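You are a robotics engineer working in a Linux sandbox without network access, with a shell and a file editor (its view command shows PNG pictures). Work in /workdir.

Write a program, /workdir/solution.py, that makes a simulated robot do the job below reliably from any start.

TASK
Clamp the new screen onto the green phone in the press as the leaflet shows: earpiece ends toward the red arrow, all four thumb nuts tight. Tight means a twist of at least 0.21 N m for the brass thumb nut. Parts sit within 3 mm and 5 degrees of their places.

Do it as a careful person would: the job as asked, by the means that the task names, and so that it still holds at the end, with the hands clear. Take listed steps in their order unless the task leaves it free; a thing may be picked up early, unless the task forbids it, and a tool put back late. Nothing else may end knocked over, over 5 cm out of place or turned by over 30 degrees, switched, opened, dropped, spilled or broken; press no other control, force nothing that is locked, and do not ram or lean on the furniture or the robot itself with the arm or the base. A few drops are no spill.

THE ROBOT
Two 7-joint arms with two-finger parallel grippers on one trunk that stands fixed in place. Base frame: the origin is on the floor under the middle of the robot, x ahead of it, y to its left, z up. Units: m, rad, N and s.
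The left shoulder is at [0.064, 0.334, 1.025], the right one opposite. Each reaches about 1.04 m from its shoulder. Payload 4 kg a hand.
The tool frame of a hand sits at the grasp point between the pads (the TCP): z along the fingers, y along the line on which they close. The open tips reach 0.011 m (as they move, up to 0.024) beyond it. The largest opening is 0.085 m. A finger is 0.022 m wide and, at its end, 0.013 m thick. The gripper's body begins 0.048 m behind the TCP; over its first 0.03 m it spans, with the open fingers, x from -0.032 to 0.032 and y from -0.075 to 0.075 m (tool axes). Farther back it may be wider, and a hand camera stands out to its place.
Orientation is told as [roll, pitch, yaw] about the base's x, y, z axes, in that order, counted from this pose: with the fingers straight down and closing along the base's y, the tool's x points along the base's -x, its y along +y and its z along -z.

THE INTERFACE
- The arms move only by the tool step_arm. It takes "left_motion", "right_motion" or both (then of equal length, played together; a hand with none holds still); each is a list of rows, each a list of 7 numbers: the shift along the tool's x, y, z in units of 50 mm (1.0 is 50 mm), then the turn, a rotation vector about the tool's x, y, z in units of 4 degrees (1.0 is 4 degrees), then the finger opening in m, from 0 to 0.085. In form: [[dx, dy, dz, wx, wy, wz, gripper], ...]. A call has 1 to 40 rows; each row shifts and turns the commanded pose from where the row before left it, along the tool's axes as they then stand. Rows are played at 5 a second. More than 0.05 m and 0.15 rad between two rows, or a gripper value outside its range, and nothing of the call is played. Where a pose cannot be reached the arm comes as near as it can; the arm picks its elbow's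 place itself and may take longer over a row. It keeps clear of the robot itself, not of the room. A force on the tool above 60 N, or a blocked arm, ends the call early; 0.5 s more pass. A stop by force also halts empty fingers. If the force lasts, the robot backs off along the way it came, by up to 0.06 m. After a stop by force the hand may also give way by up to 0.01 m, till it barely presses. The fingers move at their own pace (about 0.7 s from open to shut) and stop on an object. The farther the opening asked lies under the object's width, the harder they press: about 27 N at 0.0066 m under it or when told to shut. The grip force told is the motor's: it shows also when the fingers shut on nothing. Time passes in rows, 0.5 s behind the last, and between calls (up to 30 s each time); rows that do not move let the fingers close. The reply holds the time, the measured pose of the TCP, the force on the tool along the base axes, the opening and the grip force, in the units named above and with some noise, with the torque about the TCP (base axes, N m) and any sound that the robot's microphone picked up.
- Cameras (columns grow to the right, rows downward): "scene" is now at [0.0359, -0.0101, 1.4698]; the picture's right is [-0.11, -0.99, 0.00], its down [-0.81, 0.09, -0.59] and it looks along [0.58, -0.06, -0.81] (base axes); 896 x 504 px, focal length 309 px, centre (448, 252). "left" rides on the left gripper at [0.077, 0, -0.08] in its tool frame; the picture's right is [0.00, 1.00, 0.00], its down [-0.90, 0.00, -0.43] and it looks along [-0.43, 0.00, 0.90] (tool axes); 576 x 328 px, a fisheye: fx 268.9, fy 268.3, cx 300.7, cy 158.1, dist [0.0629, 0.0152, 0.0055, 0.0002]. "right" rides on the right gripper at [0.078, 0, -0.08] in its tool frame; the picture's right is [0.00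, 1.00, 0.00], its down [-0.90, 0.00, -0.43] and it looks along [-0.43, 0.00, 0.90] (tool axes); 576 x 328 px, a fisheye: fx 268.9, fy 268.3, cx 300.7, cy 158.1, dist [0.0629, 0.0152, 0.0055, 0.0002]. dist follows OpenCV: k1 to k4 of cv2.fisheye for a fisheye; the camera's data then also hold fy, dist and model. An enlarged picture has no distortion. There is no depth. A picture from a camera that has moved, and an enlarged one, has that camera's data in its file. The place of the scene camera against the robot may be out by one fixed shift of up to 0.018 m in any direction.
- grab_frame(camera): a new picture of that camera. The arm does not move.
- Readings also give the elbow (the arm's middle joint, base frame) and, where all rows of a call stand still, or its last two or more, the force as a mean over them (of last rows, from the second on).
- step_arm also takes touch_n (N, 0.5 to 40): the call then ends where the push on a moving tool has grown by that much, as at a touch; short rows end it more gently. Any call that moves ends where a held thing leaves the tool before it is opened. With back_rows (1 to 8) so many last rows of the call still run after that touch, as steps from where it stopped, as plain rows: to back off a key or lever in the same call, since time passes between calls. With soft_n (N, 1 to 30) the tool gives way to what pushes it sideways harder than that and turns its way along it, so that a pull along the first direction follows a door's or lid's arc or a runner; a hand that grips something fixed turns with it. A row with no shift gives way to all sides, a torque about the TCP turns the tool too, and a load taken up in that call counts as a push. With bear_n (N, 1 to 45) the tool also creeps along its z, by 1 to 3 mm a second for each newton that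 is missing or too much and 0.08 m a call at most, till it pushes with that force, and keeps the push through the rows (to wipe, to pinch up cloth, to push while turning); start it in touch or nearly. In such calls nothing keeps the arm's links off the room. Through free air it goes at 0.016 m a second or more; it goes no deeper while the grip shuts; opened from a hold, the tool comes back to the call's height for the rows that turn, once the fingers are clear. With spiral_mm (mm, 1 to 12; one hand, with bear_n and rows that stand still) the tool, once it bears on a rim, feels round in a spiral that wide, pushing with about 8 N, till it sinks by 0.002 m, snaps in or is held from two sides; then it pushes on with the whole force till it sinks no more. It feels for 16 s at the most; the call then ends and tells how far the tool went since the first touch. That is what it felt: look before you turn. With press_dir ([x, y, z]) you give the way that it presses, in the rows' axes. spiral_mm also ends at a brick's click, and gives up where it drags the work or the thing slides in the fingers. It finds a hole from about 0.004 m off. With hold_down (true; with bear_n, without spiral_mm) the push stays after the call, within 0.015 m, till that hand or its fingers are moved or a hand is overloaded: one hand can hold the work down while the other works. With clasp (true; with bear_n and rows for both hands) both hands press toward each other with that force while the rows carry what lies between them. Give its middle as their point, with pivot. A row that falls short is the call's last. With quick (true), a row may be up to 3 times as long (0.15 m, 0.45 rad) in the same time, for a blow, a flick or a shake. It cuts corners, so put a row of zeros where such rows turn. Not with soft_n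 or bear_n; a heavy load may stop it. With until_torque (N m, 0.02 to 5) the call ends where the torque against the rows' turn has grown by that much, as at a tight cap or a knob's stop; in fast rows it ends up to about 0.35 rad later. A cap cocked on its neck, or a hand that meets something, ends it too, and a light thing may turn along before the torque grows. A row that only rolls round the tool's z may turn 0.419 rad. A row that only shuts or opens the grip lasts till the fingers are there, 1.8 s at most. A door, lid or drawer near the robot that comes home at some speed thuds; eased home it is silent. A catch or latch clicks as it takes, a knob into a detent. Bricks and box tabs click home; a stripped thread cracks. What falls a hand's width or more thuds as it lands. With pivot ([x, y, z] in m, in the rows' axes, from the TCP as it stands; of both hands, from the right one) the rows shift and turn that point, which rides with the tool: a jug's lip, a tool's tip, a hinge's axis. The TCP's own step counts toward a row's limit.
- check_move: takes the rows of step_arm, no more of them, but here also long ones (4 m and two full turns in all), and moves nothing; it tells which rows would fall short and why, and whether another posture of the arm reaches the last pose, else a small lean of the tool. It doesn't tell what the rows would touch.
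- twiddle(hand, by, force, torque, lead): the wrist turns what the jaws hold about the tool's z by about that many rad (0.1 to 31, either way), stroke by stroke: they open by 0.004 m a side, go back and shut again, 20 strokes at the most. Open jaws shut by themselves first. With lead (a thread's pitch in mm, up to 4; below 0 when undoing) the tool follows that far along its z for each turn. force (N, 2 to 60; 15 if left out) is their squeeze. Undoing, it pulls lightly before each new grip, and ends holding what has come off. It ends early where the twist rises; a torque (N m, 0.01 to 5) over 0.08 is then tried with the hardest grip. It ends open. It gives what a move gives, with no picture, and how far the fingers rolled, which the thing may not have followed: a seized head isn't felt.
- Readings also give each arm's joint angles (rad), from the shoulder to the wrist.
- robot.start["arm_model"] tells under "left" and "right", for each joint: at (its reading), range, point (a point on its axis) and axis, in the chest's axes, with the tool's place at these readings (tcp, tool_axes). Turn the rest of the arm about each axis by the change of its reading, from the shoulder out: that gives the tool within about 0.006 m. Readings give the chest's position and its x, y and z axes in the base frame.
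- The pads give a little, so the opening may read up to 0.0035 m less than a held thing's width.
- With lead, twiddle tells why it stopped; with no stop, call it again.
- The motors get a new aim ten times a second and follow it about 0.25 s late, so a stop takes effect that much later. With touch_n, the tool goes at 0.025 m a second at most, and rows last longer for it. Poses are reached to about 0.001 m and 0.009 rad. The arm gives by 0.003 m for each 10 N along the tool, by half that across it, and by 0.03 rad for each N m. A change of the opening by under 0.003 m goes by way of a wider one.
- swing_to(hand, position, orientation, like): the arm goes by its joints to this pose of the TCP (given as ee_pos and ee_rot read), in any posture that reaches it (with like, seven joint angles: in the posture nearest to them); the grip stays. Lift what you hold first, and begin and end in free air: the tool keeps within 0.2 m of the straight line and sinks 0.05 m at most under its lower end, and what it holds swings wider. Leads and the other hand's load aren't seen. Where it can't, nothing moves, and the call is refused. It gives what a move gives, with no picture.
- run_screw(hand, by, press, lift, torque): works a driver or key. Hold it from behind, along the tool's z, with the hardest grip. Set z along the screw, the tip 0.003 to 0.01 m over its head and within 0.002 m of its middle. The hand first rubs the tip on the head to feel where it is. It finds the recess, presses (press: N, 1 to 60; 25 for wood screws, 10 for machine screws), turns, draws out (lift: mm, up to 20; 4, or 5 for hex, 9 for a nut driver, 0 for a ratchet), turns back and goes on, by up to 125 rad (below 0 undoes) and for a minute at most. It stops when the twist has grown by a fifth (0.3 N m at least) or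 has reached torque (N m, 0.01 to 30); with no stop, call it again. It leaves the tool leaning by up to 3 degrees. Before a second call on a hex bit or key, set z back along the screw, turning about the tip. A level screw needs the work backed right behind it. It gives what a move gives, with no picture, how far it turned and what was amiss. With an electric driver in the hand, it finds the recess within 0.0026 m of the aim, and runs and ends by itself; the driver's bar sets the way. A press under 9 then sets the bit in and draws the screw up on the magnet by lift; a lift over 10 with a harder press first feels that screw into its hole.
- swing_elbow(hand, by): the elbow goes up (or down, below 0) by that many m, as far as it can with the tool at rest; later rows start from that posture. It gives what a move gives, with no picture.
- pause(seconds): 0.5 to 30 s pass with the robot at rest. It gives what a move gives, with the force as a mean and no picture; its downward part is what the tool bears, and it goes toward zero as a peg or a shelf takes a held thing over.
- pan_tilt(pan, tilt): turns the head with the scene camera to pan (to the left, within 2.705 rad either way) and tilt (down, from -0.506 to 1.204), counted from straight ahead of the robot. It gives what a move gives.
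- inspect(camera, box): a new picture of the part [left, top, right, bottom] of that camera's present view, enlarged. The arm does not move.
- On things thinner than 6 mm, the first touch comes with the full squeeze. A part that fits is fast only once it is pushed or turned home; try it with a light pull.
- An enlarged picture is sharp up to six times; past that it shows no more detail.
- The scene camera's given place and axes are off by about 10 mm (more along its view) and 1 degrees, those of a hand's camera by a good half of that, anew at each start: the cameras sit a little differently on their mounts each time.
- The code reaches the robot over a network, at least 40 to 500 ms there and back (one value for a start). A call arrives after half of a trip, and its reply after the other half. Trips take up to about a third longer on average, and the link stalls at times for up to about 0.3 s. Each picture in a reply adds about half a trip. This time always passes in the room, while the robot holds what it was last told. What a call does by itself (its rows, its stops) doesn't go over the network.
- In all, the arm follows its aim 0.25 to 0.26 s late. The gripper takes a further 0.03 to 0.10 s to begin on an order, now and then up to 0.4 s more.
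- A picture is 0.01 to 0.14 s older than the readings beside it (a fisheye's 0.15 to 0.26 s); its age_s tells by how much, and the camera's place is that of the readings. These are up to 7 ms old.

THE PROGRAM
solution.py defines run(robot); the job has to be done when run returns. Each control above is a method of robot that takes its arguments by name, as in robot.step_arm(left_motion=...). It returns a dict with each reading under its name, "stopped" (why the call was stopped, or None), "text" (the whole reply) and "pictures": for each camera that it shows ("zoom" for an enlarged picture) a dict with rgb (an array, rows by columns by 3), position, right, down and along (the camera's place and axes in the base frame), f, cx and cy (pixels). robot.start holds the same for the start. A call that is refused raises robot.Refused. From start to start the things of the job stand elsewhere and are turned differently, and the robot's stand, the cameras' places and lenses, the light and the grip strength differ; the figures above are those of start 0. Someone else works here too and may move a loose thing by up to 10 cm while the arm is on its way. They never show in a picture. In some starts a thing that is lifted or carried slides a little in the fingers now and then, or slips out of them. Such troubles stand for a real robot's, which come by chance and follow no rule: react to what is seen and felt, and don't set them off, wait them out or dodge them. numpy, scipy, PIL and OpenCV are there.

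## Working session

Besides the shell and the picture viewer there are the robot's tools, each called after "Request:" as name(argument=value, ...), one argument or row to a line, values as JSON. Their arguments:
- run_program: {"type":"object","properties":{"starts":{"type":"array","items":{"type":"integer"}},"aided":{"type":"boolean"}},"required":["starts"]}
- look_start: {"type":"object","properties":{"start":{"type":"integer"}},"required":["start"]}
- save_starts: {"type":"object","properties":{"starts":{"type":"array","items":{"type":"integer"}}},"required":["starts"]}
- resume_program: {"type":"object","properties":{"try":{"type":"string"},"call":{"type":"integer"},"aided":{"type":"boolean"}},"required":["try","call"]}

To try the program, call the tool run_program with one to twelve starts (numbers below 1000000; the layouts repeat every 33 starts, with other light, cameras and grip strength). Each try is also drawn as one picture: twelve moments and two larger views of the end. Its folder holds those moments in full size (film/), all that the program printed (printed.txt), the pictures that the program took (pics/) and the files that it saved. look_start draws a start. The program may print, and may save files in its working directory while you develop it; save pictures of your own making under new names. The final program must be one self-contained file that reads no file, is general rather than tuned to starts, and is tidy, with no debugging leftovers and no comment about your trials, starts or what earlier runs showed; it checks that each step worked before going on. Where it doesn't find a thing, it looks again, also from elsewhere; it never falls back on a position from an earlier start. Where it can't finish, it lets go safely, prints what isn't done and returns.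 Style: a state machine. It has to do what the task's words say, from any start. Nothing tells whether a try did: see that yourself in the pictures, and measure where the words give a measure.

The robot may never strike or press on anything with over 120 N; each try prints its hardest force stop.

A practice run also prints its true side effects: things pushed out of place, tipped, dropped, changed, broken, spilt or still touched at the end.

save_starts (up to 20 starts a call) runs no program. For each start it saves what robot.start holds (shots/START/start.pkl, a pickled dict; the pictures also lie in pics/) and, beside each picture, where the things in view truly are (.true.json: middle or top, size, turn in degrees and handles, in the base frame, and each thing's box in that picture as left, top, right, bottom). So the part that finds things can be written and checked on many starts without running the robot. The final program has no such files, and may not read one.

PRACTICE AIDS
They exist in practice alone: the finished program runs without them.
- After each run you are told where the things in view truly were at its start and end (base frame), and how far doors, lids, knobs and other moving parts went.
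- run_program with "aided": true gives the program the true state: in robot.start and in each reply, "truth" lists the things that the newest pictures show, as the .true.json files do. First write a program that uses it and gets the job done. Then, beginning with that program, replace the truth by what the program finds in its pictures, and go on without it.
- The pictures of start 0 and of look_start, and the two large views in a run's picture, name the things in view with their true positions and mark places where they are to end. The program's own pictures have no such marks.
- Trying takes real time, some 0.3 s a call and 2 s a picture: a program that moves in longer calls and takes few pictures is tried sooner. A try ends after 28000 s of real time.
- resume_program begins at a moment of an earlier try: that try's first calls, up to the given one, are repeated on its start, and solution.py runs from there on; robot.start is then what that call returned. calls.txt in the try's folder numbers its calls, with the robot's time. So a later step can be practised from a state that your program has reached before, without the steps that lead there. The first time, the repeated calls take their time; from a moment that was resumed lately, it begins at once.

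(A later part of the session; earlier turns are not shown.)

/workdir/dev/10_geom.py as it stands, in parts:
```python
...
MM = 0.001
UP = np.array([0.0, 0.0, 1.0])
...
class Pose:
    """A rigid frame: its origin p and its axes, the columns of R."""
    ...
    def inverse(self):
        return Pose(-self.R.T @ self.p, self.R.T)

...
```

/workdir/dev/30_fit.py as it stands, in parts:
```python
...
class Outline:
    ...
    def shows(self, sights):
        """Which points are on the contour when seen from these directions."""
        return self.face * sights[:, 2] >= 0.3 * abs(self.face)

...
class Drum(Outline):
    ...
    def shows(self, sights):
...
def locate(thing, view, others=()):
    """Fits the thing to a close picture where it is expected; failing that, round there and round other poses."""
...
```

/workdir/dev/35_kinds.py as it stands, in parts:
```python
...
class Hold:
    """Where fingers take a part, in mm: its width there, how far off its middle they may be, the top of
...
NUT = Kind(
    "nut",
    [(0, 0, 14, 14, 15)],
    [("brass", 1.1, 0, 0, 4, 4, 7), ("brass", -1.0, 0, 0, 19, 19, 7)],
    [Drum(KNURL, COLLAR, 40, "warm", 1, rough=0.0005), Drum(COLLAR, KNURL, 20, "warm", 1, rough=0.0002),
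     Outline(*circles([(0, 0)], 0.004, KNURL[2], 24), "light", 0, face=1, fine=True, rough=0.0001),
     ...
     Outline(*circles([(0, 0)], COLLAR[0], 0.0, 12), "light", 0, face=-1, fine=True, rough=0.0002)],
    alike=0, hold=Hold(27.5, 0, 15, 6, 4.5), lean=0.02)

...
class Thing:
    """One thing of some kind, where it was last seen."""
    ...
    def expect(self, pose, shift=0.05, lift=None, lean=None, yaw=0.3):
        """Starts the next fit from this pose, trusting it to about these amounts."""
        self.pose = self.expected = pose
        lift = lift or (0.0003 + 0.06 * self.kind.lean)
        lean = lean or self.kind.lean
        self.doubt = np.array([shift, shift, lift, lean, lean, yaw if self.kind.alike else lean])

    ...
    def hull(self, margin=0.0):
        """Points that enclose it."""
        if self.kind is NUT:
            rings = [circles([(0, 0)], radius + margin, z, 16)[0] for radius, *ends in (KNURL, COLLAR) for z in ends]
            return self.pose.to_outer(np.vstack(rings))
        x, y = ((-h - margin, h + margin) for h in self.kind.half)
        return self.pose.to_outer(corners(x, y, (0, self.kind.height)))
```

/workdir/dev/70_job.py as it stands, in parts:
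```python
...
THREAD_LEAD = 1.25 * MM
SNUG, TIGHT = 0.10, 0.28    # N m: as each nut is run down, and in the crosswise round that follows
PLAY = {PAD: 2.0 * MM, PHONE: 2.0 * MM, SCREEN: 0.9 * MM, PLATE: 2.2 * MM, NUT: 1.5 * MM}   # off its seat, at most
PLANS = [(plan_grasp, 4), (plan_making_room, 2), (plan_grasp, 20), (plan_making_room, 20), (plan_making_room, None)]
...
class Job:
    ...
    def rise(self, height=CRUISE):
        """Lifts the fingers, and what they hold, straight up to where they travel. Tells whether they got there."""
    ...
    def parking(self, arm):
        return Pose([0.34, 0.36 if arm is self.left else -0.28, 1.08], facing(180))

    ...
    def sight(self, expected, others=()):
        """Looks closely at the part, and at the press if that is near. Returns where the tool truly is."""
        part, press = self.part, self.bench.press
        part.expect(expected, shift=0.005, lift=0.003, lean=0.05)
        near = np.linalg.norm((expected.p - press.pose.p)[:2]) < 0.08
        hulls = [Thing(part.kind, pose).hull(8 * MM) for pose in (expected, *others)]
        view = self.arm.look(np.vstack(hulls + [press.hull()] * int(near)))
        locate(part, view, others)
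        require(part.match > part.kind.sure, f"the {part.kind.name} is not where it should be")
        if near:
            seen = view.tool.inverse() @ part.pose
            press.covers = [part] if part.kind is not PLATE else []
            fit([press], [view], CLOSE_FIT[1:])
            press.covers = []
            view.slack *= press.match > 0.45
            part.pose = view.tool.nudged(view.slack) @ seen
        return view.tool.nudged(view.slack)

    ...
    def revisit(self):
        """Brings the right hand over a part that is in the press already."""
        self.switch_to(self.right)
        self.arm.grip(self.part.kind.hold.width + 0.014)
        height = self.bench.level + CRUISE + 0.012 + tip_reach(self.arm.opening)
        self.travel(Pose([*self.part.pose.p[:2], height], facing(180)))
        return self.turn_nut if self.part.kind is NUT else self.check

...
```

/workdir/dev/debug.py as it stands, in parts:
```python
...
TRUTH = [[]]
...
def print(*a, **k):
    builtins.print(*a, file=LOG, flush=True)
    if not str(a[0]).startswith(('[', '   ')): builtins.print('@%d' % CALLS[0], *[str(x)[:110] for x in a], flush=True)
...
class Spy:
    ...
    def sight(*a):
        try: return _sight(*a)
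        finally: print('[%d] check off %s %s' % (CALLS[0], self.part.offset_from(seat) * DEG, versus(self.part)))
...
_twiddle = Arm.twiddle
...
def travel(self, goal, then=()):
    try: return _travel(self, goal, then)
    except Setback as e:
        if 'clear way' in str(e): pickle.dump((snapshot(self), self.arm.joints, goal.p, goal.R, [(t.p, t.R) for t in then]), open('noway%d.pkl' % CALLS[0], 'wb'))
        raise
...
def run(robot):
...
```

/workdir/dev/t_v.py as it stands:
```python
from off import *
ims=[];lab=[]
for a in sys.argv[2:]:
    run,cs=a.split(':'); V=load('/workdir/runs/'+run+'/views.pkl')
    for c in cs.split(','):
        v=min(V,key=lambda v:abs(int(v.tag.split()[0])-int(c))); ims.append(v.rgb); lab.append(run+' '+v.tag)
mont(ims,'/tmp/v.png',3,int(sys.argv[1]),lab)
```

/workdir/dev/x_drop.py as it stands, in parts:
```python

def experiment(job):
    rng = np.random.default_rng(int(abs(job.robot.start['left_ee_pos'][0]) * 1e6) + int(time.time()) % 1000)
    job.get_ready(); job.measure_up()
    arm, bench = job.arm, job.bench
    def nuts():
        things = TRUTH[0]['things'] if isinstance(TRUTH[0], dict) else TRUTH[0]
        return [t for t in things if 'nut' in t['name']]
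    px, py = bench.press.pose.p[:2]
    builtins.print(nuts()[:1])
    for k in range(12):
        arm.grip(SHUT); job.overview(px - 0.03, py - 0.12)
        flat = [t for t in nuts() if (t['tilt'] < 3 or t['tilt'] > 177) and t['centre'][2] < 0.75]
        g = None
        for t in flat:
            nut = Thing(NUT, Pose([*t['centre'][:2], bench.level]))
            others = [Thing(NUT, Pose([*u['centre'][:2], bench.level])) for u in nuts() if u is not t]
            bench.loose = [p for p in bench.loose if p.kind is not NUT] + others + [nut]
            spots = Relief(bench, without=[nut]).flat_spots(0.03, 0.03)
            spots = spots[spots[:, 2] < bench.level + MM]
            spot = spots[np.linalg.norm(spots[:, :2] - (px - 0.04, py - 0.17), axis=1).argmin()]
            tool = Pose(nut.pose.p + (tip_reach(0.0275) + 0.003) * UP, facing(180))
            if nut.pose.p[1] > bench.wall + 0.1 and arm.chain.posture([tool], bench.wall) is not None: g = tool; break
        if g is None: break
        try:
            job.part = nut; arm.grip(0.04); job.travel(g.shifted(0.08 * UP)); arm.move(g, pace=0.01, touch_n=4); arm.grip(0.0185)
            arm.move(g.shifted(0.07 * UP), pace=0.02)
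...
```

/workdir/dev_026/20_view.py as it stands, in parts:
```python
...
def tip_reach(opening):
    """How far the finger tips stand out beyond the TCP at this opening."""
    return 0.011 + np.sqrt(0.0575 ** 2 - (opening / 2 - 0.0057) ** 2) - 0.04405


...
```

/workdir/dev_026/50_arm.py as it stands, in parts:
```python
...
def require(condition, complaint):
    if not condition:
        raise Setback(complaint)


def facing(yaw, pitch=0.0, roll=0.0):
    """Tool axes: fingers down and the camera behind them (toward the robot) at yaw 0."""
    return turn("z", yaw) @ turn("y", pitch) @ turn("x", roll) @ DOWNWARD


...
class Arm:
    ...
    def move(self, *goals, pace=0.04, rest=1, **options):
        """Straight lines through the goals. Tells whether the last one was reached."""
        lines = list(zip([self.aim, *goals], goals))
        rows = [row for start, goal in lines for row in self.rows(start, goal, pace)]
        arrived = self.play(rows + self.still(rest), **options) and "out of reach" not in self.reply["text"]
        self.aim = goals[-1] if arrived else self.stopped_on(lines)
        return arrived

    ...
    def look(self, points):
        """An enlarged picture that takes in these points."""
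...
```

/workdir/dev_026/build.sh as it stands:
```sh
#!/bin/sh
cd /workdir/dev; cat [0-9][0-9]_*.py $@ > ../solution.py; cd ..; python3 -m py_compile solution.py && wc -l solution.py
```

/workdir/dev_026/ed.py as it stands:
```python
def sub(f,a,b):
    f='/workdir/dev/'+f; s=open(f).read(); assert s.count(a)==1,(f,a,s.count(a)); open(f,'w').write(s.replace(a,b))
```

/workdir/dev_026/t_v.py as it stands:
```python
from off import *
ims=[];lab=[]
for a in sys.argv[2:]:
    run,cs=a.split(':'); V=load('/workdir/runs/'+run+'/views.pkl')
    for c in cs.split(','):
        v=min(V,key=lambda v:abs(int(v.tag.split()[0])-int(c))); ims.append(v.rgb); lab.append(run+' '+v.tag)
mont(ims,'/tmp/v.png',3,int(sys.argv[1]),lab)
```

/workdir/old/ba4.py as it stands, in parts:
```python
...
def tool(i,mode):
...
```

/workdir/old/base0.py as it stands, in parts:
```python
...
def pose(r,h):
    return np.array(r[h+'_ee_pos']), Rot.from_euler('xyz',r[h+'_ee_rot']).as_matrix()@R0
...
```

View /tmp/v.png

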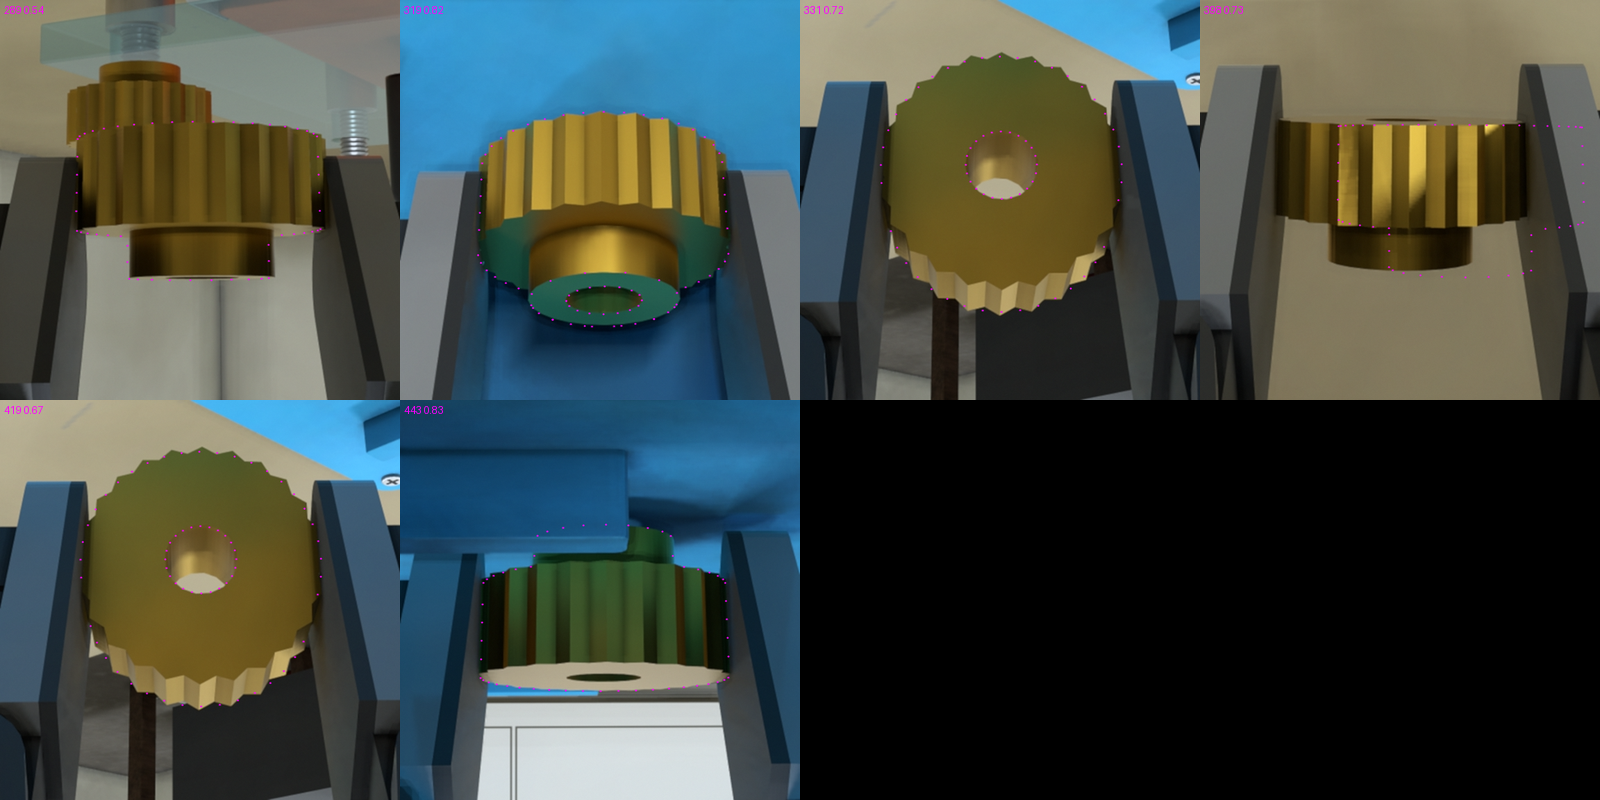

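```bash
cd /workdir/dev && python3 - <<'EOF'
from ed import sub
f='70_job.py'
sub(f,'''        """Looks closely at the part, and at the press if that is near. Returns where the tool truly is."""
        part, press = self.part, self.bench.press
        part.expect(expected, shift=0.005, lift=0.003, lean=0.05)
        near = np.linalg.norm((expected.p - press.pose.p)[:2]) < 0.08
        hulls = [Thing(part.kind, pose).hull(8 * MM) for pose in (expected, *others)]
        view = self.arm.look(np.vstack(hulls + [press.hull()] * int(near)))
        locate(part, view, others)
        require(part.match > part.kind.sure, f"the {part.kind.name} is not where it should be")
        if near:
            seen = view.tool.inverse() @ part.pose
''','''        """Looks closely at the part, and at the press if that is near. Returns where the tool truly is.

        A nut is too small to share its picture with the press, and between the fingers less of it shows.
        """
        part, press, small = self.part, self.bench.press, self.part.kind is NUT
        part.expect(expected, shift=0.005, lift=0.003, lean=0.05)
        near = np.linalg.norm((expected.p - press.pose.p)[:2]) < 0.08
        hulls = [Thing(part.kind, pose).hull(8 * MM) for pose in (expected, *others)]
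        view = self.arm.look(np.vstack(hulls + [press.hull()] * int(near and not small)))
        locate(part, view, others)
        require(part.match > part.kind.sure * (0.6 if small and self.in_hand else 1),
                f"the {part.kind.name} is not where it should be")
        if near:
            seen = view.tool.inverse() @ part.pose
            view = self.arm.look(press.hull()) if small else view
''')
sub(f,'PLATE: 2.2 * MM, NUT: 1.5 * MM}','PLATE: 2.2 * MM, NUT: 2.2 * MM}')
sub('35_kinds.py','hold=Hold(27.5, 0, 15, 6, 4.5), lean=0.02)','hold=Hold(27.5, 0, 15, 6, 4.5), lean=0.02, sure=0.62)')
open('x_torque.py','w').write('''

def experiment(job):
    job.run()
    if len(job.bench.stack) < 9: return
    arm = job.right
    def yaw(nut):
        things = TRUTH[0]['things'] if isinstance(TRUTH[0], dict) else TRUTH[0]
        return min((t for t in things if 'nut' in t['name']), key=lambda t: np.linalg.norm(t['centre'] - nut.pose.p))['yaw']
    for nut in job.bench.stack[5:8:2]:
        job.part = nut; job.revisit(); job.sight(nut.pose); s = 'TORQUE %s' % yaw(nut)
        low = Pose(nut.pose.p + (4 * MM + tip_reach(NUT.hold.width)) * UP, facing(180))
        arm.move(low, pace=0.005, touch_n=8)
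        for tq in (0.21, 0.25, 0.29, 0.35):
            _twiddle(arm, 1.0, THREAD_LEAD, tq); arm.look(nut.hull()); s += ' | %.2f: %s' % (tq, yaw(nut))
        print(s); job.rise()
    job.travel(job.parking(arm))
''')
EOF
./build.sh debug.py x_torque.py
```

```text
2024 solution.py
```

Request:
run_program(
  starts=[3,14,6,11,1,2,4,5],
  aided=true,
)

```text
start 3: the program ran to its end; ended at 557 s after 141 calls; force stops 0; side effects: none; picture: runs/031_start3/film.png
truly, at the start (base frame, m): orange rubber pad middle [0.449, 0.048, 0.752], turned 44.0 degrees; screenless green phone middle [0.461, -0.081, 0.755], turned -90.0 degrees; white-edged new screen middle [0.677, -0.135, 0.748], turned -167.0 degrees; orange rubber pad middle [0.618, 0.036, 0.751], turned 39.0 degrees; clear press plate middle [0.636, -0.442, 0.757], turned -177.0 degrees; brass thumb nut middle [0.494, -0.434, 0.747], turned 119.0 degrees; brass thumb nut middle [0.384, -0.161, 0.747], turned 91.0 degrees; brass thumb nut middle [0.4, -0.243, 0.747], turned -9.0 degrees; brass thumb nut middle [0.503, -0.517, 0.747], turned -69.0 degrees; flip phone middle [0.45, 0.195, 0.748], turned -86.0 degrees
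truly, at the end (base frame, m): orange rubber pad middle [0.449, 0.048, 0.752], turned 44.0 degrees; screenless green phone middle [0.49, -0.092, 0.754], turned 107.0 degrees; white-edged new screen middle [0.677, -0.135, 0.748], turned -167.0 degrees; orange rubber pad middle [0.53, -0.215, 0.754], turned 90.0 degrees; clear press plate middle [0.636, -0.442, 0.757], turned -177.0 degrees; brass thumb nut middle [0.494, -0.434, 0.747], turned 119.0 degrees; brass thumb nut middle [0.384, -0.161, 0.747], turned 91.0 degrees; brass thumb nut middle [0.4, -0.243, 0.747], turned -9.0 degrees; brass thumb nut middle [0.503, -0.517, 0.747], turned -69.0 degrees; mailer right front ear middle [0.411, 0.38, 0.741], turned to -0.0 degrees (shut 90.0, open 0.0); mailer front wall middle [0.41, 0.495, 0.741], turned to 0.0 degrees (shut 90.0, open 0.0); mailer right outer wall middle [0.495, 0.373, 0.741], turned to -0.0 degrees (shut 90.0, open 0.0); mailer right wall top middle [0.495, 0.34, 0.741], turned to 0.0 degrees (shut 90.0, open 0.0); mailer right inner wall middle [0.495, 0.309, 0.741], turned to 0.0 degrees (shut 90.0, open 0.0); flip phone middle [0.45, 0.195, 0.748], turned -86.0 degrees; mailer middle [0.495, 0.495, 0.741], turned -90.0 degrees
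truly, parts that move: mailer right front ear turns from 90 (shut) to 0 (open) degrees: -0 at the start, -0 to -0 on the way, -0 at the end; mailer front wall turns from 90 (shut) to 0 (open) degrees: 0 at the start, 0 to 0 on the way, 0 at the end; mailer right outer wall turns from 90 (shut) to 0 (open) degrees: -0 at the start, -0 to -0 on the way, -0 at the end; mailer right wall top turns from 90 (shut) to 0 (open) degrees: 0 at the start, 0 to 0 on the way, 0 at the end; mailer right inner wall turns from 90 (shut) to 0 (open) degrees: 0 at the start, 0 to 0 on the way, 0 at the end
@61 lower: the phone has left the fingers
@70 choose: the phone is not in sight
@77 choose: the phone is not in sight
@84 choose: the phone is not in sight
@91 choose: the phone is not in sight
@98 choose: the phone is not in sight
@105 choose: the phone is not in sight
@112 choose: the phone is not in sight
@119 choose: the phone is not in sight
@126 choose: the phone is not in sight
@133 choose: the phone is not in sight
@140 choose: the phone is not in sight
@141 Not done: a phone is not in place, a screen is not in place, a pad is not in place, a plate is not in place, a

start 14: the program ran to its end; ended at 1518 s after 377 calls; force stops 0; side effects: none; picture: runs/031_start14/film.png
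truly, at the start (base frame, m): orange rubber pad middle [0.445, 0.04, 0.753], turned -82.0 degrees; screenless green phone middle [0.361, -0.099, 0.752], turned -62.0 degrees; white-edged new screen middle [0.596, -0.051, 0.753], turned 178.0 degrees; orange rubber pad middle [0.604, 0.086, 0.753], turned 117.0 degrees; clear press plate middle [0.506, -0.336, 0.757], turned 0.0 degrees; brass thumb nut middle [0.624, -0.213, 0.747], turned 136.0 degrees; brass thumb nut middle [0.349, -0.449, 0.747], turned -141.0 degrees; brass thumb nut middle [0.65, -0.154, 0.747], turned -12.0 degrees; brass thumb nut middle [0.385, -0.362, 0.747], turned 135.0 degrees; leaflet middle [0.814, -0.256, 0.873], turned -91.0 degrees; travel charger middle [0.519, 0.244, 0.748], turned -96.0 degrees; earphones middle [0.615, 0.245, 0.748], turned -87.0 degrees
truly, at the end (base frame, m): orange rubber pad middle [0.48, -0.165, 0.754], turned -90.0 degrees; screenless green phone middle [0.48, -0.165, 0.761], turned -90.0 degrees; white-edged new screen middle [0.48, -0.165, 0.765], turned -90.0 degrees; orange rubber pad middle [0.481, -0.165, 0.769], turned 90.0 degrees; clear press plate middle [0.481, -0.165, 0.789], turned -90.0 degrees; brass thumb nut middle [0.536, -0.117, 0.787], turned 155.0 degrees; brass thumb nut middle [0.424, -0.117, 0.787], turned 1.0 degrees; brass thumb nut middle [0.536, -0.213, 0.787], turned 147.0 degrees; brass thumb nut middle [0.424, -0.213, 0.787], turned 117.0 degrees; mailer right front ear middle [0.361, 0.43, 0.741], turned to -0.0 degrees (shut 90.0, open 0.0); mailer right inner wall middle [0.445, 0.358, 0.741], turned to 0.0 degrees (shut 90.0, open 0.0); mailer right wall top middle [0.445, 0.39, 0.741], turned to 0.0 degrees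 (shut 90.0, open 0.0); flip phone middle [0.4, 0.245, 0.748], turned -86.0 degrees; mailer right outer wall middle [0.445, 0.422, 0.741], turned to -0.0 degrees (shut 90.0, open 0.0); mailer front wall middle [0.36, 0.545, 0.741], turned to 0.0 degrees (shut 90.0, open 0.0); travel charger middle [0.519, 0.244, 0.748], turned -96.0 degrees
truly, parts that move: mailer right front ear turns from 90 (shut) to 0 (open) degrees: -0 at the start, -0 to -0 on the way, -0 at the end; mailer right inner wall turns from 90 (shut) to 0 (open) degrees: 0 at the start, 0 to 0 on the way, 0 at the end; mailer right wall top turns from 90 (shut) to 0 (open) degrees: 0 at the start, 0 to 0 on the way, 0 at the end; mailer right outer wall turns from 90 (shut) to 0 (open) degrees: -0 at the start, -0 to -0 on the way, -0 at the end; mailer front wall turns from 90 (shut) to 0 (open) degrees: 0 at the start, 0 to 0 on the way, 0 at the end; mailer right back ear turns from 90 (shut) to 0 (open) degrees: 0 at the start, 0 to 0 on the way, 0 at the end
@128 take: the nut is not between the fingers
@346 Done: the press is loaded and its four nuts are tight.
@359 TORQUE 157.0 | 0.21: 157.0 | 0.25: 156.0 | 0.29: 156.0 | 0.35: 155.0
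@375 TORQUE 151.0 | 0.21: 151.0 | 0.25: 149.0 | 0.29: 148.0 | 0.35: 147.0

start 6: the program ran to its end; ended at 1779 s after 448 calls; force stops 0; side effects: none; picture: runs/031_start6/film.png
truly, at the start (base frame, m): orange rubber pad middle [0.568, -0.189, 0.754], turned -168.0 degrees; screenless green phone middle [0.493, -0.381, 0.744], turned -51.0 degrees; white-edged new screen middle [0.733, -0.122, 0.747], turned -172.0 degrees; orange rubber pad middle [0.602, 0.086, 0.748], turned 50.0 degrees; clear press plate middle [0.693, -0.402, 0.757], turned -4.0 degrees; brass thumb nut middle [0.439, -0.493, 0.747], turned 30.0 degrees; brass thumb nut middle [0.749, -0.285, 0.747], turned 13.0 degrees; brass thumb nut middle [0.443, -0.21, 0.747], turned -97.0 degrees; brass thumb nut middle [0.529, -0.484, 0.747], turned 93.0 degrees; flip phone middle [0.5, 0.195, 0.748], turned -86.0 degrees; travel charger middle [0.619, 0.194, 0.748], turned -96.0 degrees
truly, at the end (base frame, m): orange rubber pad middle [0.58, -0.215, 0.754], turned -90.0 degrees; screenless green phone middle [0.58, -0.215, 0.761], turned -90.0 degrees; white-edged new screen middle [0.58, -0.215, 0.765], turned -90.0 degrees; orange rubber pad middle [0.58, -0.215, 0.769], turned 90.0 degrees; clear press plate middle [0.579, -0.215, 0.789], turned -90.0 degrees; brass thumb nut middle [0.524, -0.167, 0.787], turned -20.0 degrees; brass thumb nut middle [0.636, -0.167, 0.787], turned -173.0 degrees; brass thumb nut middle [0.524, -0.263, 0.787], turned -116.0 degrees; brass thumb nut middle [0.636, -0.263, 0.787], turned -5.0 degrees; mailer right front ear middle [0.461, 0.38, 0.741], turned to -0.0 degrees (shut 90.0, open 0.0); mailer front wall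 middle [0.46, 0.495, 0.741], turned to 0.0 degrees (shut 90.0, open 0.0); mailer right outer wall middle [0.545, 0.372, 0.741], turned to -0.0 degrees (shut 90.0, open 0.0); mailer right wall top middle [0.545, 0.34, 0.741], turned to 0.0 degrees (shut 90.0, open 0.0); mailer right inner wall middle [0.545, 0.308, 0.741], turned to 0.0 degrees (shut 90.0, open 0.0); flip phone middle [0.5, 0.195, 0.748], turned -86.0 degrees; mailer middle [0.545, 0.495, 0.741], turned -90.0 degrees
truly, parts that move: mailer right front ear turns from 90 (shut) to 0 (open) degrees: -0 at the start, -0 to -0 on the way, -0 at the end; mailer front wall turns from 90 (shut) to 0 (open) degrees: 0 at the start, 0 to 0 on the way, 0 at the end; mailer right outer wall turns from 90 (shut) to 0 (open) degrees: -0 at the start, -0 to -0 on the way, -0 at the end; mailer right wall top turns from 90 (shut) to 0 (open) degrees: 0 at the start, 0 to 0 on the way, 0 at the end; mailer right inner wall turns from 90 (shut) to 0 (open) degrees: 0 at the start, 0 to 0 on the way, 0 at the end; mailer right back ear turns from 90 (shut) to 0 (open) degrees: 0 at the start, 0 to 0 on the way, 0 at the end
@59 carry: stopped (right hand): the held thing left the tool; the commanded pose is now the measured one
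@417 Done: the press is loaded and its four nuts are tight.
@430 TORQUE -171.0 | 0.21: -171.0 | 0.25: -172.0 | 0.29: -172.0 | 0.35: -173.0
@446 TORQUE -4.0 | 0.21: -4.0 | 0.25: -4.0 | 0.29: -5.0 | 0.35: -5.0

start 11: the program ran to its end; ended at 1960 s after 468 calls; force stops 0; side effects: none; picture: runs/031_start11/film.png
truly, at the start (base frame, m): orange rubber pad middle [0.454, 0.011, 0.75], turned -166.0 degrees; screenless green phone middle [0.579, 0.165, 0.744], turned 90.0 degrees; white-edged new screen middle [0.564, -0.059, 0.75], turned -90.0 degrees; orange rubber pad middle [0.64, 0.032, 0.752], turned -117.0 degrees; clear press plate middle [0.484, -0.335, 0.757], turned -1.0 degrees; brass thumb nut middle [0.698, -0.392, 0.747], turned 168.0 degrees; brass thumb nut middle [0.382, -0.245, 0.747], turned -73.0 degrees; brass thumb nut middle [0.614, -0.272, 0.747], turned -135.0 degrees; brass thumb nut middle [0.416, -0.194, 0.747], turned -119.0 degrees; travel charger middle [0.569, 0.244, 0.748], turned -96.0 degrees; flip phone middle [0.45, 0.245, 0.748], turned -86.0 degrees; earphones middle [0.665, 0.245, 0.748], turned -87.0 degrees
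truly, at the end (base frame, m): orange rubber pad middle [0.53, -0.165, 0.754], turned -90.0 degrees; screenless green phone middle [0.531, -0.165, 0.761], turned -90.0 degrees; white-edged new screen middle [0.53, -0.165, 0.765], turned -90.0 degrees; orange rubber pad middle [0.53, -0.165, 0.769], turned -90.0 degrees; clear press plate middle [0.53, -0.166, 0.789], turned -90.0 degrees; brass thumb nut middle [0.474, -0.117, 0.787], turned 48.0 degrees; brass thumb nut middle [0.586, -0.213, 0.787], turned -97.0 degrees; brass thumb nut middle [0.586, -0.117, 0.787], turned -94.0 degrees; brass thumb nut middle [0.474, -0.213, 0.787], turned -137.0 degrees; mailer right front ear middle [0.411, 0.43, 0.741], turned to -0.0 degrees (shut 90.0, open 0.0); flip phone middle [0.45, 0.245, 0.748], turned -86.0 degrees; mailer right inner wall middle [0.495, 0.359, 0.741], turned to 0.0 degrees (shut 90.0, open 0.0); mailer right wall top middle [0.495, 0.39, 0.741], turned to 0.0 degrees (shut 90.0, open 0.0); mailer right outer wall middle [0.495, 0.423, 0.741], turned to -0.0 degrees (shut 90.0, open 0.0); mailer front wall middle [0.41, 0.545, 0.741], turned to 0.0 degrees (shut 90.0, open 0.0); travel charger middle [0.569, 0.244, 0.748], turned -96.0 degrees
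truly, parts that move: mailer right front ear turns from 90 (shut) to 0 (open) degrees: -0 at the start, -0 to -0 on the way, -0 at the end; mailer right inner wall turns from 90 (shut) to 0 (open) degrees: 0 at the start, 0 to 0 on the way, 0 at the end; mailer right wall top turns from 90 (shut) to 0 (open) degrees: 0 at the start, 0 to 0 on the way, 0 at the end; mailer right outer wall turns from 90 (shut) to 0 (open) degrees: -0 at the start, -0 to -0 on the way, -0 at the end; mailer front wall turns from 90 (shut) to 0 (open) degrees: 0 at the start, 0 to 0 on the way, 0 at the end; mailer right back ear turns from 90 (shut) to 0 (open) degrees: 0 at the start, 0 to 0 on the way, 0 at the end
@156 lower: the screen has left the fingers
@323 take: the nut did not come up
@418 turn_nut: the fingers met something by the nut
@437 Done: the press is loaded and its four nuts are tight.
@450 TORQUE -93.0 | 0.21: -93.0 | 0.25: -94.0 | 0.29: -94.0 | 0.35: -94.0
@466 TORQUE -96.0 | 0.21: -96.0 | 0.25: -96.0 | 0.29: -97.0 | 0.35: -97.0

start 1: the program ran to its end; ended at 1613 s after 387 calls; force stops 0; side effects: none; picture: runs/031_start1/film.png
truly, at the start (base frame, m): orange rubber pad middle [0.522, -0.012, 0.753], turned 103.0 degrees; screenless green phone middle [0.46, -0.205, 0.753], turned 152.0 degrees; white-edged new screen middle [0.74, -0.121, 0.743], turned 2.0 degrees; orange rubber pad middle [0.787, 0.11, 0.744], turned -98.0 degrees; clear press plate middle [0.683, -0.313, 0.757], turned -104.0 degrees; brass thumb nut middle [0.508, -0.309, 0.747], turned -21.0 degrees; brass thumb nut middle [0.55, -0.414, 0.747], turned 58.0 degrees; brass thumb nut middle [0.564, -0.269, 0.747], turned 90.0 degrees; brass thumb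 nut middle [0.634, -0.432, 0.747], turned -11.0 degrees; flip phone middle [0.5, 0.245, 0.748], turned -86.0 degrees; travel charger middle [0.619, 0.244, 0.748], turned -96.0 degrees; earphones middle [0.715, 0.245, 0.748], turned -87.0 degrees; mailer right inner wall middle [0.545, 0.358, 0.741], turned to 0.0 degrees (shut 90.0, open 0.0); mailer right wall top middle [0.545, 0.39, 0.741], turned to 0.0 degrees (shut 90.0, open 0.0)
truly, at the end (base frame, m): orange rubber pad middle [0.58, -0.165, 0.754], turned 90.0 degrees; screenless green phone middle [0.58, -0.165, 0.761], turned -90.0 degrees; white-edged new screen middle [0.58, -0.164, 0.765], turned -90.0 degrees; orange rubber pad middle [0.58, -0.166, 0.769], turned -90.0 degrees; clear press plate middle [0.58, -0.164, 0.789], turned -90.0 degrees; brass thumb nut middle [0.524, -0.213, 0.787], turned -35.0 degrees; brass thumb nut middle [0.636, -0.213, 0.787], turned -12.0 degrees; brass thumb nut middle [0.636, -0.117, 0.787], turned -174.0 degrees; brass thumb nut middle [0.524, -0.117, 0.787], turned -60.0 degrees; mailer right front ear middle [0.461, 0.43, 0.741], turned to -0.0 degrees (shut 90.0, open 0.0); flip phone middle [0.5, 0.245, 0.748], turned -86.0 degrees; mailer right inner wall middle [0.545, 0.358, 0.741], turned to 0.0 degrees (shut 90.0, open 0.0); mailer right wall top middle [0.545, 0.39, 0.741], turned to 0.0 degrees (shut 90.0, open 0.0); mailer right outer wall middle [0.545, 0.422, 0.741], turned to -0.0 degrees (shut 90.0, open 0.0); mailer front wall middle [0.46, 0.545, 0.741], turned to 0.0 degrees (shut 90.0, open 0.0); mailer middle [0.545, 0.545, 0.741], turned -90.0 degrees
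truly, parts that move: mailer right inner wall turns from 90 (shut) to 0 (open) degrees: 0 at the start, 0 to 0 on the way, 0 at the end; mailer right wall top turns from 90 (shut) to 0 (open) degrees: 0 at the start, 0 to 0 on the way, 0 at the end; mailer right front ear turns from 90 (shut) to 0 (open) degrees: -0 at the start, -0 to -0 on the way, -0 at the end; mailer right outer wall turns from 90 (shut) to 0 (open) degrees: -0 at the start, -0 to -0 on the way, -0 at the end; mailer front wall turns from 90 (shut) to 0 (open) degrees: 0 at the start, 0 to 0 on the way, 0 at the end; mailer right back ear turns from 90 (shut) to 0 (open) degrees: 0 at the start, 0 to 0 on the way, 0 at the end; mailer right lid wing turns from 90 (shut) to 0 (open) degrees: 0 at the start, 0 to 0 on the way, 0 at the end
@356 Done: the press is loaded and its four nuts are tight.
@369 TORQUE -174.0 | 0.21: -169.0 | 0.25: -171.0 | 0.29: -174.0 | 0.35: -175.0
@385 TORQUE -10.0 | 0.21: -10.0 | 0.25: -11.0 | 0.29: -12.0 | 0.35: -12.0

start 2: the program ran to its end; ended at 1484 s after 376 calls; force stops 0; side effects: none; picture: runs/031_start2/film.png
truly, at the start (base frame, m): orange rubber pad middle [0.389, 0.042, 0.752], turned -54.0 degrees; screenless green phone middle [0.369, -0.117, 0.753], turned -57.0 degrees; white-edged new screen middle [0.601, -0.084, 0.752], turned 22.0 degrees; orange rubber pad middle [0.592, 0.088, 0.748], turned 178.0 degrees; clear press plate middle [0.592, -0.387, 0.757], turned -85.0 degrees; brass thumb nut middle [0.347, -0.208, 0.747], turned 29.0 degrees; brass thumb nut middle [0.568, -0.485, 0.747], turned 90.0 degrees; brass thumb nut middle [0.641, -0.235, 0.747], turned 93.0 degrees; brass thumb nut middle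 [0.445, -0.34, 0.747], turned 114.0 degrees; flip phone middle [0.4, 0.195, 0.748], turned -86.0 degrees; travel charger middle [0.519, 0.194, 0.748], turned -96.0 degrees
truly, at the end (base frame, m): orange rubber pad middle [0.48, -0.215, 0.754], turned -90.0 degrees; screenless green phone middle [0.481, -0.215, 0.761], turned -90.0 degrees; white-edged new screen middle [0.481, -0.215, 0.765], turned -90.0 degrees; orange rubber pad middle [0.48, -0.215, 0.769], turned 90.0 degrees; clear press plate middle [0.48, -0.215, 0.789], turned -90.0 degrees; brass thumb nut middle [0.536, -0.263, 0.787], turned 4.0 degrees; brass thumb nut middle [0.424, -0.167, 0.787], turned 5.0 degrees; brass thumb nut middle [0.536, -0.167, 0.787], turned 67.0 degrees; brass thumb nut middle [0.424, -0.263, 0.787], turned 31.0 degrees; mailer right front ear middle [0.361, 0.38, 0.741], turned to -0.0 degrees (shut 90.0, open 0.0); mailer right outer wall middle [0.445, 0.373, 0.741], turned to -0.0 degrees (shut 90.0, open 0.0); mailer right wall top middle [0.445, 0.34, 0.741], turned to 0.0 degrees (shut 90.0, open 0.0); mailer right inner wall middle [0.445, 0.309, 0.741], turned to 0.0 degrees (shut 90.0, open 0.0); mailer front wall middle [0.36, 0.495, 0.741], turned to 0.0 degrees (shut 90.0, open 0.0); flip phone middle [0.4, 0.195, 0.748], turned -86.0 degrees; mailer middle [0.445, 0.495, 0.741], turned -90.0 degrees
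truly, parts that move: mailer right front ear turns from 90 (shut) to 0 (open) degrees: -0 at the start, -0 to -0 on the way, -0 at the end; mailer right outer wall turns from 90 (shut) to 0 (open) degrees: -0 at the start, -0 to -0 on the way, -0 at the end; mailer right wall top turns from 90 (shut) to 0 (open) degrees: 0 at the start, 0 to 0 on the way, 0 at the end; mailer right inner wall turns from 90 (shut) to 0 (open) degrees: 0 at the start, 0 to 0 on the way, 0 at the end; mailer front wall turns from 90 (shut) to 0 (open) degrees: 0 at the start, 0 to 0 on the way, 0 at the end; mailer right back ear turns from 90 (shut) to 0 (open) degrees: 0 at the start, 0 to 0 on the way, 0 at the end; mailer right lid wing turns from 90 (shut) to 0 (open) degrees: 0 at the start, 0 to 0 on the way, 0 at the end
@239 approach: no clear way
@345 Done: the press is loaded and its four nuts are tight.
@358 TORQUE 69.0 | 0.21: 71.0 | 0.25: 68.0 | 0.29: 68.0 | 0.35: 67.0
@374 TORQUE 5.0 | 0.21: 5.0 | 0.25: 5.0 | 0.29: 5.0 | 0.35: 4.0

start 4: the program ran to its end; ended at 1544 s after 403 calls; force stops 0; side effects: none; picture: runs/031_start4/film.png
truly, at the start (base frame, m): orange rubber pad middle [0.4, 0.091, 0.744], turned 106.0 degrees; screenless green phone middle [0.385, -0.034, 0.754], turned 110.0 degrees; white-edged new screen middle [0.559, -0.081, 0.752], turned -90.0 degrees; orange rubber pad middle [0.535, 0.018, 0.751], turned -174.0 degrees; clear press plate middle [0.553, -0.361, 0.757], turned -96.0 degrees; brass thumb nut middle [0.595, -0.241, 0.747], turned 140.0 degrees; brass thumb nut middle [0.652, -0.486, 0.747], turned -26.0 degrees; brass thumb nut middle [0.439, -0.394, 0.747], turned 110.0 degrees; brass thumb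 nut middle [0.446, -0.302, 0.747], turned 4.0 degrees; flip phone middle [0.4, 0.195, 0.748], turned -86.0 degrees; travel charger middle [0.519, 0.194, 0.748], turned -96.0 degrees; earphones middle [0.615, 0.195, 0.748], turned -87.0 degrees; mailer right inner wall middle [0.445, 0.309, 0.741], turned to 0.0 degrees (shut 90.0, open 0.0); mailer right wall top middle [0.445, 0.34, 0.741], turned to 0.0 degrees (shut 90.0, open 0.0)
truly, at the end (base frame, m): orange rubber pad middle [0.481, -0.215, 0.769], turned 90.0 degrees; screenless green phone middle [0.481, -0.215, 0.761], turned -90.0 degrees; white-edged new screen middle [0.481, -0.215, 0.765], turned -90.0 degrees; orange rubber pad middle [0.48, -0.215, 0.754], turned -90.0 degrees; clear press plate middle [0.481, -0.215, 0.789], turned -90.0 degrees; brass thumb nut middle [0.536, -0.167, 0.787], turned -17.0 degrees; brass thumb nut middle [0.424, -0.167, 0.787], turned -107.0 degrees; brass thumb nut middle [0.536, -0.263, 0.787], turned 89.0 degrees; brass thumb nut middle [0.424, -0.263, 0.787], turned -101.0 degrees; mailer right front ear middle [0.361, 0.38, 0.741], turned to -0.0 degrees (shut 90.0, open 0.0); mailer right outer wall middle [0.445, 0.373, 0.741], turned to -0.0 degrees (shut 90.0, open 0.0); mailer right wall top middle [0.445, 0.34, 0.741], turned to 0.0 degrees (shut 90.0, open 0.0); mailer right inner wall middle [0.445, 0.309, 0.741], turned to 0.0 degrees (shut 90.0, open 0.0); mailer front wall middle [0.36, 0.495, 0.741], turned to 0.0 degrees (shut 90.0, open 0.0); flip phone middle [0.4, 0.195, 0.748], turned -86.0 degrees; mailer middle [0.445, 0.495, 0.741], turned -90.0 degrees
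truly, parts that move: mailer right inner wall turns from 90 (shut) to 0 (open) degrees: 0 at the start, 0 to 0 on the way, 0 at the end; mailer right wall top turns from 90 (shut) to 0 (open) degrees: 0 at the start, 0 to 0 on the way, 0 at the end; mailer right front ear turns from 90 (shut) to 0 (open) degrees: -0 at the start, -0 to -0 on the way, -0 at the end; mailer right outer wall turns from 90 (shut) to 0 (open) degrees: -0 at the start, -0 to -0 on the way, -0 at the end; mailer front wall turns from 90 (shut) to 0 (open) degrees: 0 at the start, 0 to 0 on the way, 0 at the end
@240 approach: no clear way
@257 carry: no clear way
@373 Done: the press is loaded and its four nuts are tight.
@386 TORQUE -15.0 | 0.21: -15.0 | 0.25: -16.0 | 0.29: -16.0 | 0.35: -17.0
@401 TORQUE 90.0 | 0.21: 90.0 | 0.25: 90.0 | 0.29: 89.0 | 0.35: 89.0

start 5: the program ran to its end; ended at 1517 s after 362 calls; force stops 0; side effects: none; picture: runs/031_start5/film.png
truly, at the start (base frame, m): orange rubber pad middle [0.503, 0.131, 0.745], turned -165.0 degrees; screenless green phone middle [0.569, -0.067, 0.756], turned 101.0 degrees; white-edged new screen middle [0.668, -0.048, 0.753], turned -147.0 degrees; orange rubber pad middle [0.656, 0.139, 0.744], turned 115.0 degrees; clear press plate middle [0.688, -0.355, 0.757], turned 162.0 degrees; brass thumb nut middle [0.696, -0.155, 0.747], turned -1.0 degrees; brass thumb nut middle [0.552, -0.293, 0.747], turned 54.0 degrees; brass thumb nut middle [0.755, -0.099, 0.747], turned -89.0 degrees; brass thumb nut middle [0.499, -0.391, 0.747], turned -121.0 degrees; flip phone middle [0.5, 0.245, 0.748], turned -86.0 degrees; travel charger middle [0.619, 0.244, 0.748], turned -96.0 degrees; earphones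 middle [0.715, 0.245, 0.748], turned -87.0 degrees
truly, at the end (base frame, m): orange rubber pad middle [0.58, -0.165, 0.754], turned -90.0 degrees; screenless green phone middle [0.58, -0.165, 0.761], turned -90.0 degrees; white-edged new screen middle [0.58, -0.165, 0.765], turned -90.0 degrees; orange rubber pad middle [0.58, -0.165, 0.769], turned 90.0 degrees; clear press plate middle [0.581, -0.165, 0.789], turned 90.0 degrees; brass thumb nut middle [0.636, -0.117, 0.787], turned 24.0 degrees; brass thumb nut middle [0.524, -0.213, 0.787], turned -8.0 degrees; brass thumb nut middle [0.636, -0.213, 0.787], turned -96.0 degrees; brass thumb nut middle [0.524, -0.117, 0.787], turned -96.0 degrees; mailer right front ear middle [0.461, 0.43, 0.741], turned to -0.0 degrees (shut 90.0, open 0.0); flip phone middle [0.5, 0.245, 0.748], turned -86.0 degrees; mailer right inner wall middle [0.545, 0.358, 0.741], turned to 0.0 degrees (shut 90.0, open 0.0); mailer right wall top middle [0.545, 0.39, 0.741], turned to 0.0 degrees (shut 90.0, open 0.0); mailer right outer wall middle [0.545, 0.422, 0.741], turned to -0.0 degrees (shut 90.0, open 0.0); mailer front wall middle [0.46, 0.545, 0.741], turned to 0.0 degrees (shut 90.0, open 0.0); mailer middle [0.545, 0.545, 0.741], turned -90.0 degrees
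truly, parts that move: mailer right front ear turns from 90 (shut) to 0 (open) degrees: -0 at the start, -0 to -0 on the way, -0 at the end; mailer right inner wall turns from 90 (shut) to 0 (open) degrees: 0 at the start, 0 to 0 on the way, 0 at the end; mailer right wall top turns from 90 (shut) to 0 (open) degrees: 0 at the start, 0 to 0 on the way, 0 at the end; mailer right outer wall turns from 90 (shut) to 0 (open) degrees: -0 at the start, -0 to -0 on the way, -0 at the end; mailer front wall turns from 90 (shut) to 0 (open) degrees: 0 at the start, 0 to 0 on the way, 0 at the end; mailer right back ear turns from 90 (shut) to 0 (open) degrees: 0 at the start, 0 to 0 on the way, 0 at the end
@331 Done: the press is loaded and its four nuts are tight.
@344 TORQUE 25.0 | 0.21: 25.0 | 0.25: 24.0 | 0.29: 24.0 | 0.35: 24.0
@360 TORQUE -94.0 | 0.21: -95.0 | 0.25: -95.0 | 0.29: -95.0 | 0.35: -96.0
```

```bash
cd /workdir/dev; ./L 031_start3 50 80; ./L 031_start14 122 140; ./L 031_start11 405 437; ./L 031_start2 228 260;  ./L 031_start4 230 290; python3 t_v.py 600 031_start3:57,61,66,68,70,75
```

```text
[52] check off [-0.63 -0.12 0.26 -0.02 -0.18 -0.25] m0.92 [529.31 -215.14 754.74] tilt 0.2 | true [530. -215. 754.] tilt 0 yaw 90.0
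[52 160s] choose phone carry r c0.0 y180 p0 r0.0 x0,0 z1.5 o66 goal [529.95 -215.02 756.98]
[55 165s] approach m1.00 [461.09 -81.74 755.74] tilt 0.1 | true [461. -81. 755.] tilt 0 yaw -90.0 carry r c0.0 y180 p0 r0.0 x0,0 z1.5 o66 goal [529.95 -215.02 756.98]
[60 176s] sight_load m0.99/0.96 off [-67.72 132.95 50.98 -0.21 -0.15 0.03] slip [-1.2 0.18 0.84 0.43 -0.12 -0.1]
[60 176s] take width 58.5 force 17
[61 179s] sight_load m0.99/0.96 off [-67.72 132.95 50.98 -0.21 -0.15 0.03] slip [-1.2 0.18 0.84 0.43 -0.12 -0.1]
lower: the phone has left the fingers
[70 195s] survey scr pad pla nut nut nut nut LOST pho
[70 195s] choose phone carry r c0.0 y180 p0 r0.0 x0,0 z1.5 o66 goal [529.95 -215.02 756.98]
choose: the phone is not in sight
[77 232s] survey scr pad pla nut nut nut nut LOST pho
[77 232s] choose phone carry r c0.0 y180 p0 r0.0 x0,0 z1.5 o66 goal [529.95 -215.02 756.98]
choose: the phone is not in sight
[125 294s] approach m0.98 [650.21 -153.71 747.24] tilt 0.4 | true [650. -154. 747.] tilt 0 yaw -12.0 carry r c0.2 y-45 p0 r0.0 x0,0 z3.6 o40 goal [536.15 -117.12 788.28]
[128 301s] take width 18.3 force 0
take: the nut is not between the fingers
[137 324s] survey nut nut nut nut
[137 324s] choose nut carry r c0.0 y180 p0 r0.0 x0,0 z3.6 o40 goal [536.15 -117.12 788.28]
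[140 338s] approach m1.00 [624.33 -212.21 747.29] tilt 0.9 | true [624. -213. 747.] tilt 0 yaw 136.0 carry r c0.0 y180 p0 r0.0 x0,0 z3.6 o40 goal [536.15 -117.12 788.28]
[407 1722s] turn_nut m1.00 [586.87 -212.68 787.43] tilt 0.4 | true [586. -213. 787.] tilt 0 yaw -96.0
[407 1722s] choose nut carry r c0.2 y-30 p0 r0.0 x0,0 z3.6 o40 goal [474.37 -116.9 788.5]
 STOP twiddle the grip shut on nothing
[415 1791s] twiddle 7.1 tq 0.28 -> 0.00 rolled 4.206 | m1.00 [474.33 -117.12 787.21] tilt 0.8 | true [474. -117. 787.] tilt 0 yaw 62.0 press m0.56
[418 1794s] turn_nut m0.84 [474.64 -117.18 787.57] tilt 0.4 | true [474. -117. 787.] tilt 0 yaw 48.0
turn_nut: the fingers met something by the nut
[426 1808s] survey 
[426 1808s] choose nut carry r c0.2 y-30 p0 r0.0 x0,0 z3.6 o40 goal [474.37 -116.9 788.5]
 STOP twiddle the twist at the wrist rose to the torque asked for
[432 1829s] twiddle 6.8 tq 0.28 -> 0.28 rolled 0.0 | m1.00 [474.51 -117.14 787.16] tilt 0.7 | true [474. -117. 787.] tilt 0 yaw 48.0 press m0.55
[435 1832s] turn_nut m0.99 [474.53 -116.86 786.97] tilt 0.5 | true [474. -117. 787.] tilt 0 yaw 48.0
[435 1832s] choose None
Done: the press is loaded and its four nuts are tight.
 STOP twiddle the twist at the wrist rose to the torque asked for
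TORQUE -93.0 | 0.21: -93.0 | 0.25: -94.0 | 0.29: -94.0 | 0.35: -94.0
TORQUE -96.0 | 0.21: -96.0 | 0.25: -96.0 | 0.29: -97.0 | 0.35: -97.0
[231 937s] twiddle 24.7 tq 0.10 -> 0.00 rolled 15.708 | m1.00 [536.01 -262.58 790.8] tilt 0.3 | true [536. -263. 791.] tilt 0 yaw 10.0 press m0.32
 STOP twiddle the twist at the wrist rose to the torque asked for
[235 966s] twiddle 10.8 tq 0.10 -> 0.10 rolled 2.513 | m1.00 [535.75 -263.15 788.04] tilt 0.3 | true [536. -263. 788.] tilt 0 yaw -170.0 press m0.32
[238 968s] turn_nut m0.97 [536.26 -263.02 787.28] tilt 0.4 | true [536. -263. 787.] tilt 0 yaw 21.0
[238 968s] choose nut carry r c3.6 y-105 p-6 r0.0 x-0,-1 z3.6 o40 goal [360. -215. 739.98]
[239 971s] approach m0.90 [567.51 -485.29 747.66] tilt 1.3 | true [568. -485. 747.] tilt 0 yaw 90.0 carry r c3.6 y-105 p-6 r0.0 x-0,-1 z3.6 o40 goal [360. -215. 739.98]
approach: no clear way
[247 986s] survey nut
[247 986s] choose nut carry r c3.6 y-75 p-6 r0.0 x0,-1 z3.6 o40 goal [360. -215. 739.98]
[251 999s] approach m1.00 [567.66 -484.97 747.57] tilt 0.7 | true [568. -485. 747.] tilt 0 yaw 90.0 carry r c0.2 y-75 p-6 r0.0 x0,-1 z3.6 o40 goal [360. -215. 739.98]
[256 1011s] sight_load m0.98/0.58 off [207.8 -270.2 68.61 0.41 0.54 105.01] slip [0.31 -0.97 0.48 0.72 -0.21 -0.25]
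[256 1011s] take width 27.0 force 37
[260 1022s] sight_load m0.98/0.58 off [-0.56 -0.11 67.79 0.11 0.15 -0.] slip [0.27 -0.9 0.63 1. -0.26 -0.12]
[232 906s] twiddle 28.7 tq 0.10 -> 0.00 rolled 15.708 | m1.00 [535.35 -262.55 791.59] tilt 0.3 | true [536. -263. 791.] tilt 0 yaw 85.0 press m0.33
 STOP twiddle the twist at the wrist rose to the torque asked for
[236 934s] twiddle 8.0 tq 0.10 -> 0.10 rolled 2.496 | m1.00 [535.7 -262.44 787.48] tilt 0.3 | true [536. -263. 788.] tilt 0 yaw -95.0 press m0.33
[239 936s] turn_nut m0.97 [536.37 -263.03 787.25] tilt 0.1 | true [536. -263. 787.] tilt 0 yaw 100.0
[239 936s] choose nut carry r c3.6 y-75 p-6 r0.0 x0,-1 z3.6 o40 goal [360. -215. 739.98]
[240 938s] approach m0.99 [651.94 -485.47 747.51] tilt 0.2 | true [652. -486. 747.] tilt 0 yaw -26.0 carry r c3.6 y-75 p-6 r0.0 x0,-1 z3.6 o40 goal [360. -215. 739.98]
approach: no clear way
[248 951s] survey nut
[248 951s] choose nut carry r c6.1 y-75 p-6 r0.0 x0,-1 z3.6 o40 goal [360. -215. 739.98]
[252 963s] approach m1.00 [651.4 -485.33 747.5] tilt 0.2 | true [652. -486. 747.] tilt 0 yaw -26.0 carry r c2.7 y-75 p-6 r0.0 x0,-1 z3.6 o40 goal [360. -215. 739.98]
[257 973s] sight_load m0.98/0.56 off [291.8 -270.4 68.02 0.37 0.84 105.01] slip [-0.45 0.19 -0.17 0.14 -0.61 -0.08]
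[257 973s] take width 27.5 force 19
carry: no clear way
[272 1006s] survey nut
[272 1006s] choose nut carry r c9.4 y-75 p-6 r0.0 x0,-1 z3.6 o40 goal [360. -215. 739.98]
[278 1048s] approach m1.00 [651.61 -485.09 747.51] tilt 0.2 | true [652. -486. 747.] tilt 0 yaw -27.0 carry r c6.0 y-74 p-6 r8.0 x1,-0 z4.0 o40 goal [360. -215. 739.98]
[283 1058s] sight_load m1.00/0.56 off [292.55 -270.54 68.46 -0.01 -0.15 105.01] slip [-0.29 0.55 0.43 -0. 0.46 -0.03]
[283 1058s] take width 28.3 force 20
[288 1070s] sight_load m0.98/0.56 off [-0.93 -0.43 68.01 -0.26 0.18 0.] slip [-0.32 0.7 0.61 0.07 0.63 -0.06]
[290 1076s] sight_load m0.98/0.56 off [0.11 0.26 -0.05 -0.58 0.08 0.02] slip [-0.04 0.76 0.37 -0.13 1.35 -0.02]
```

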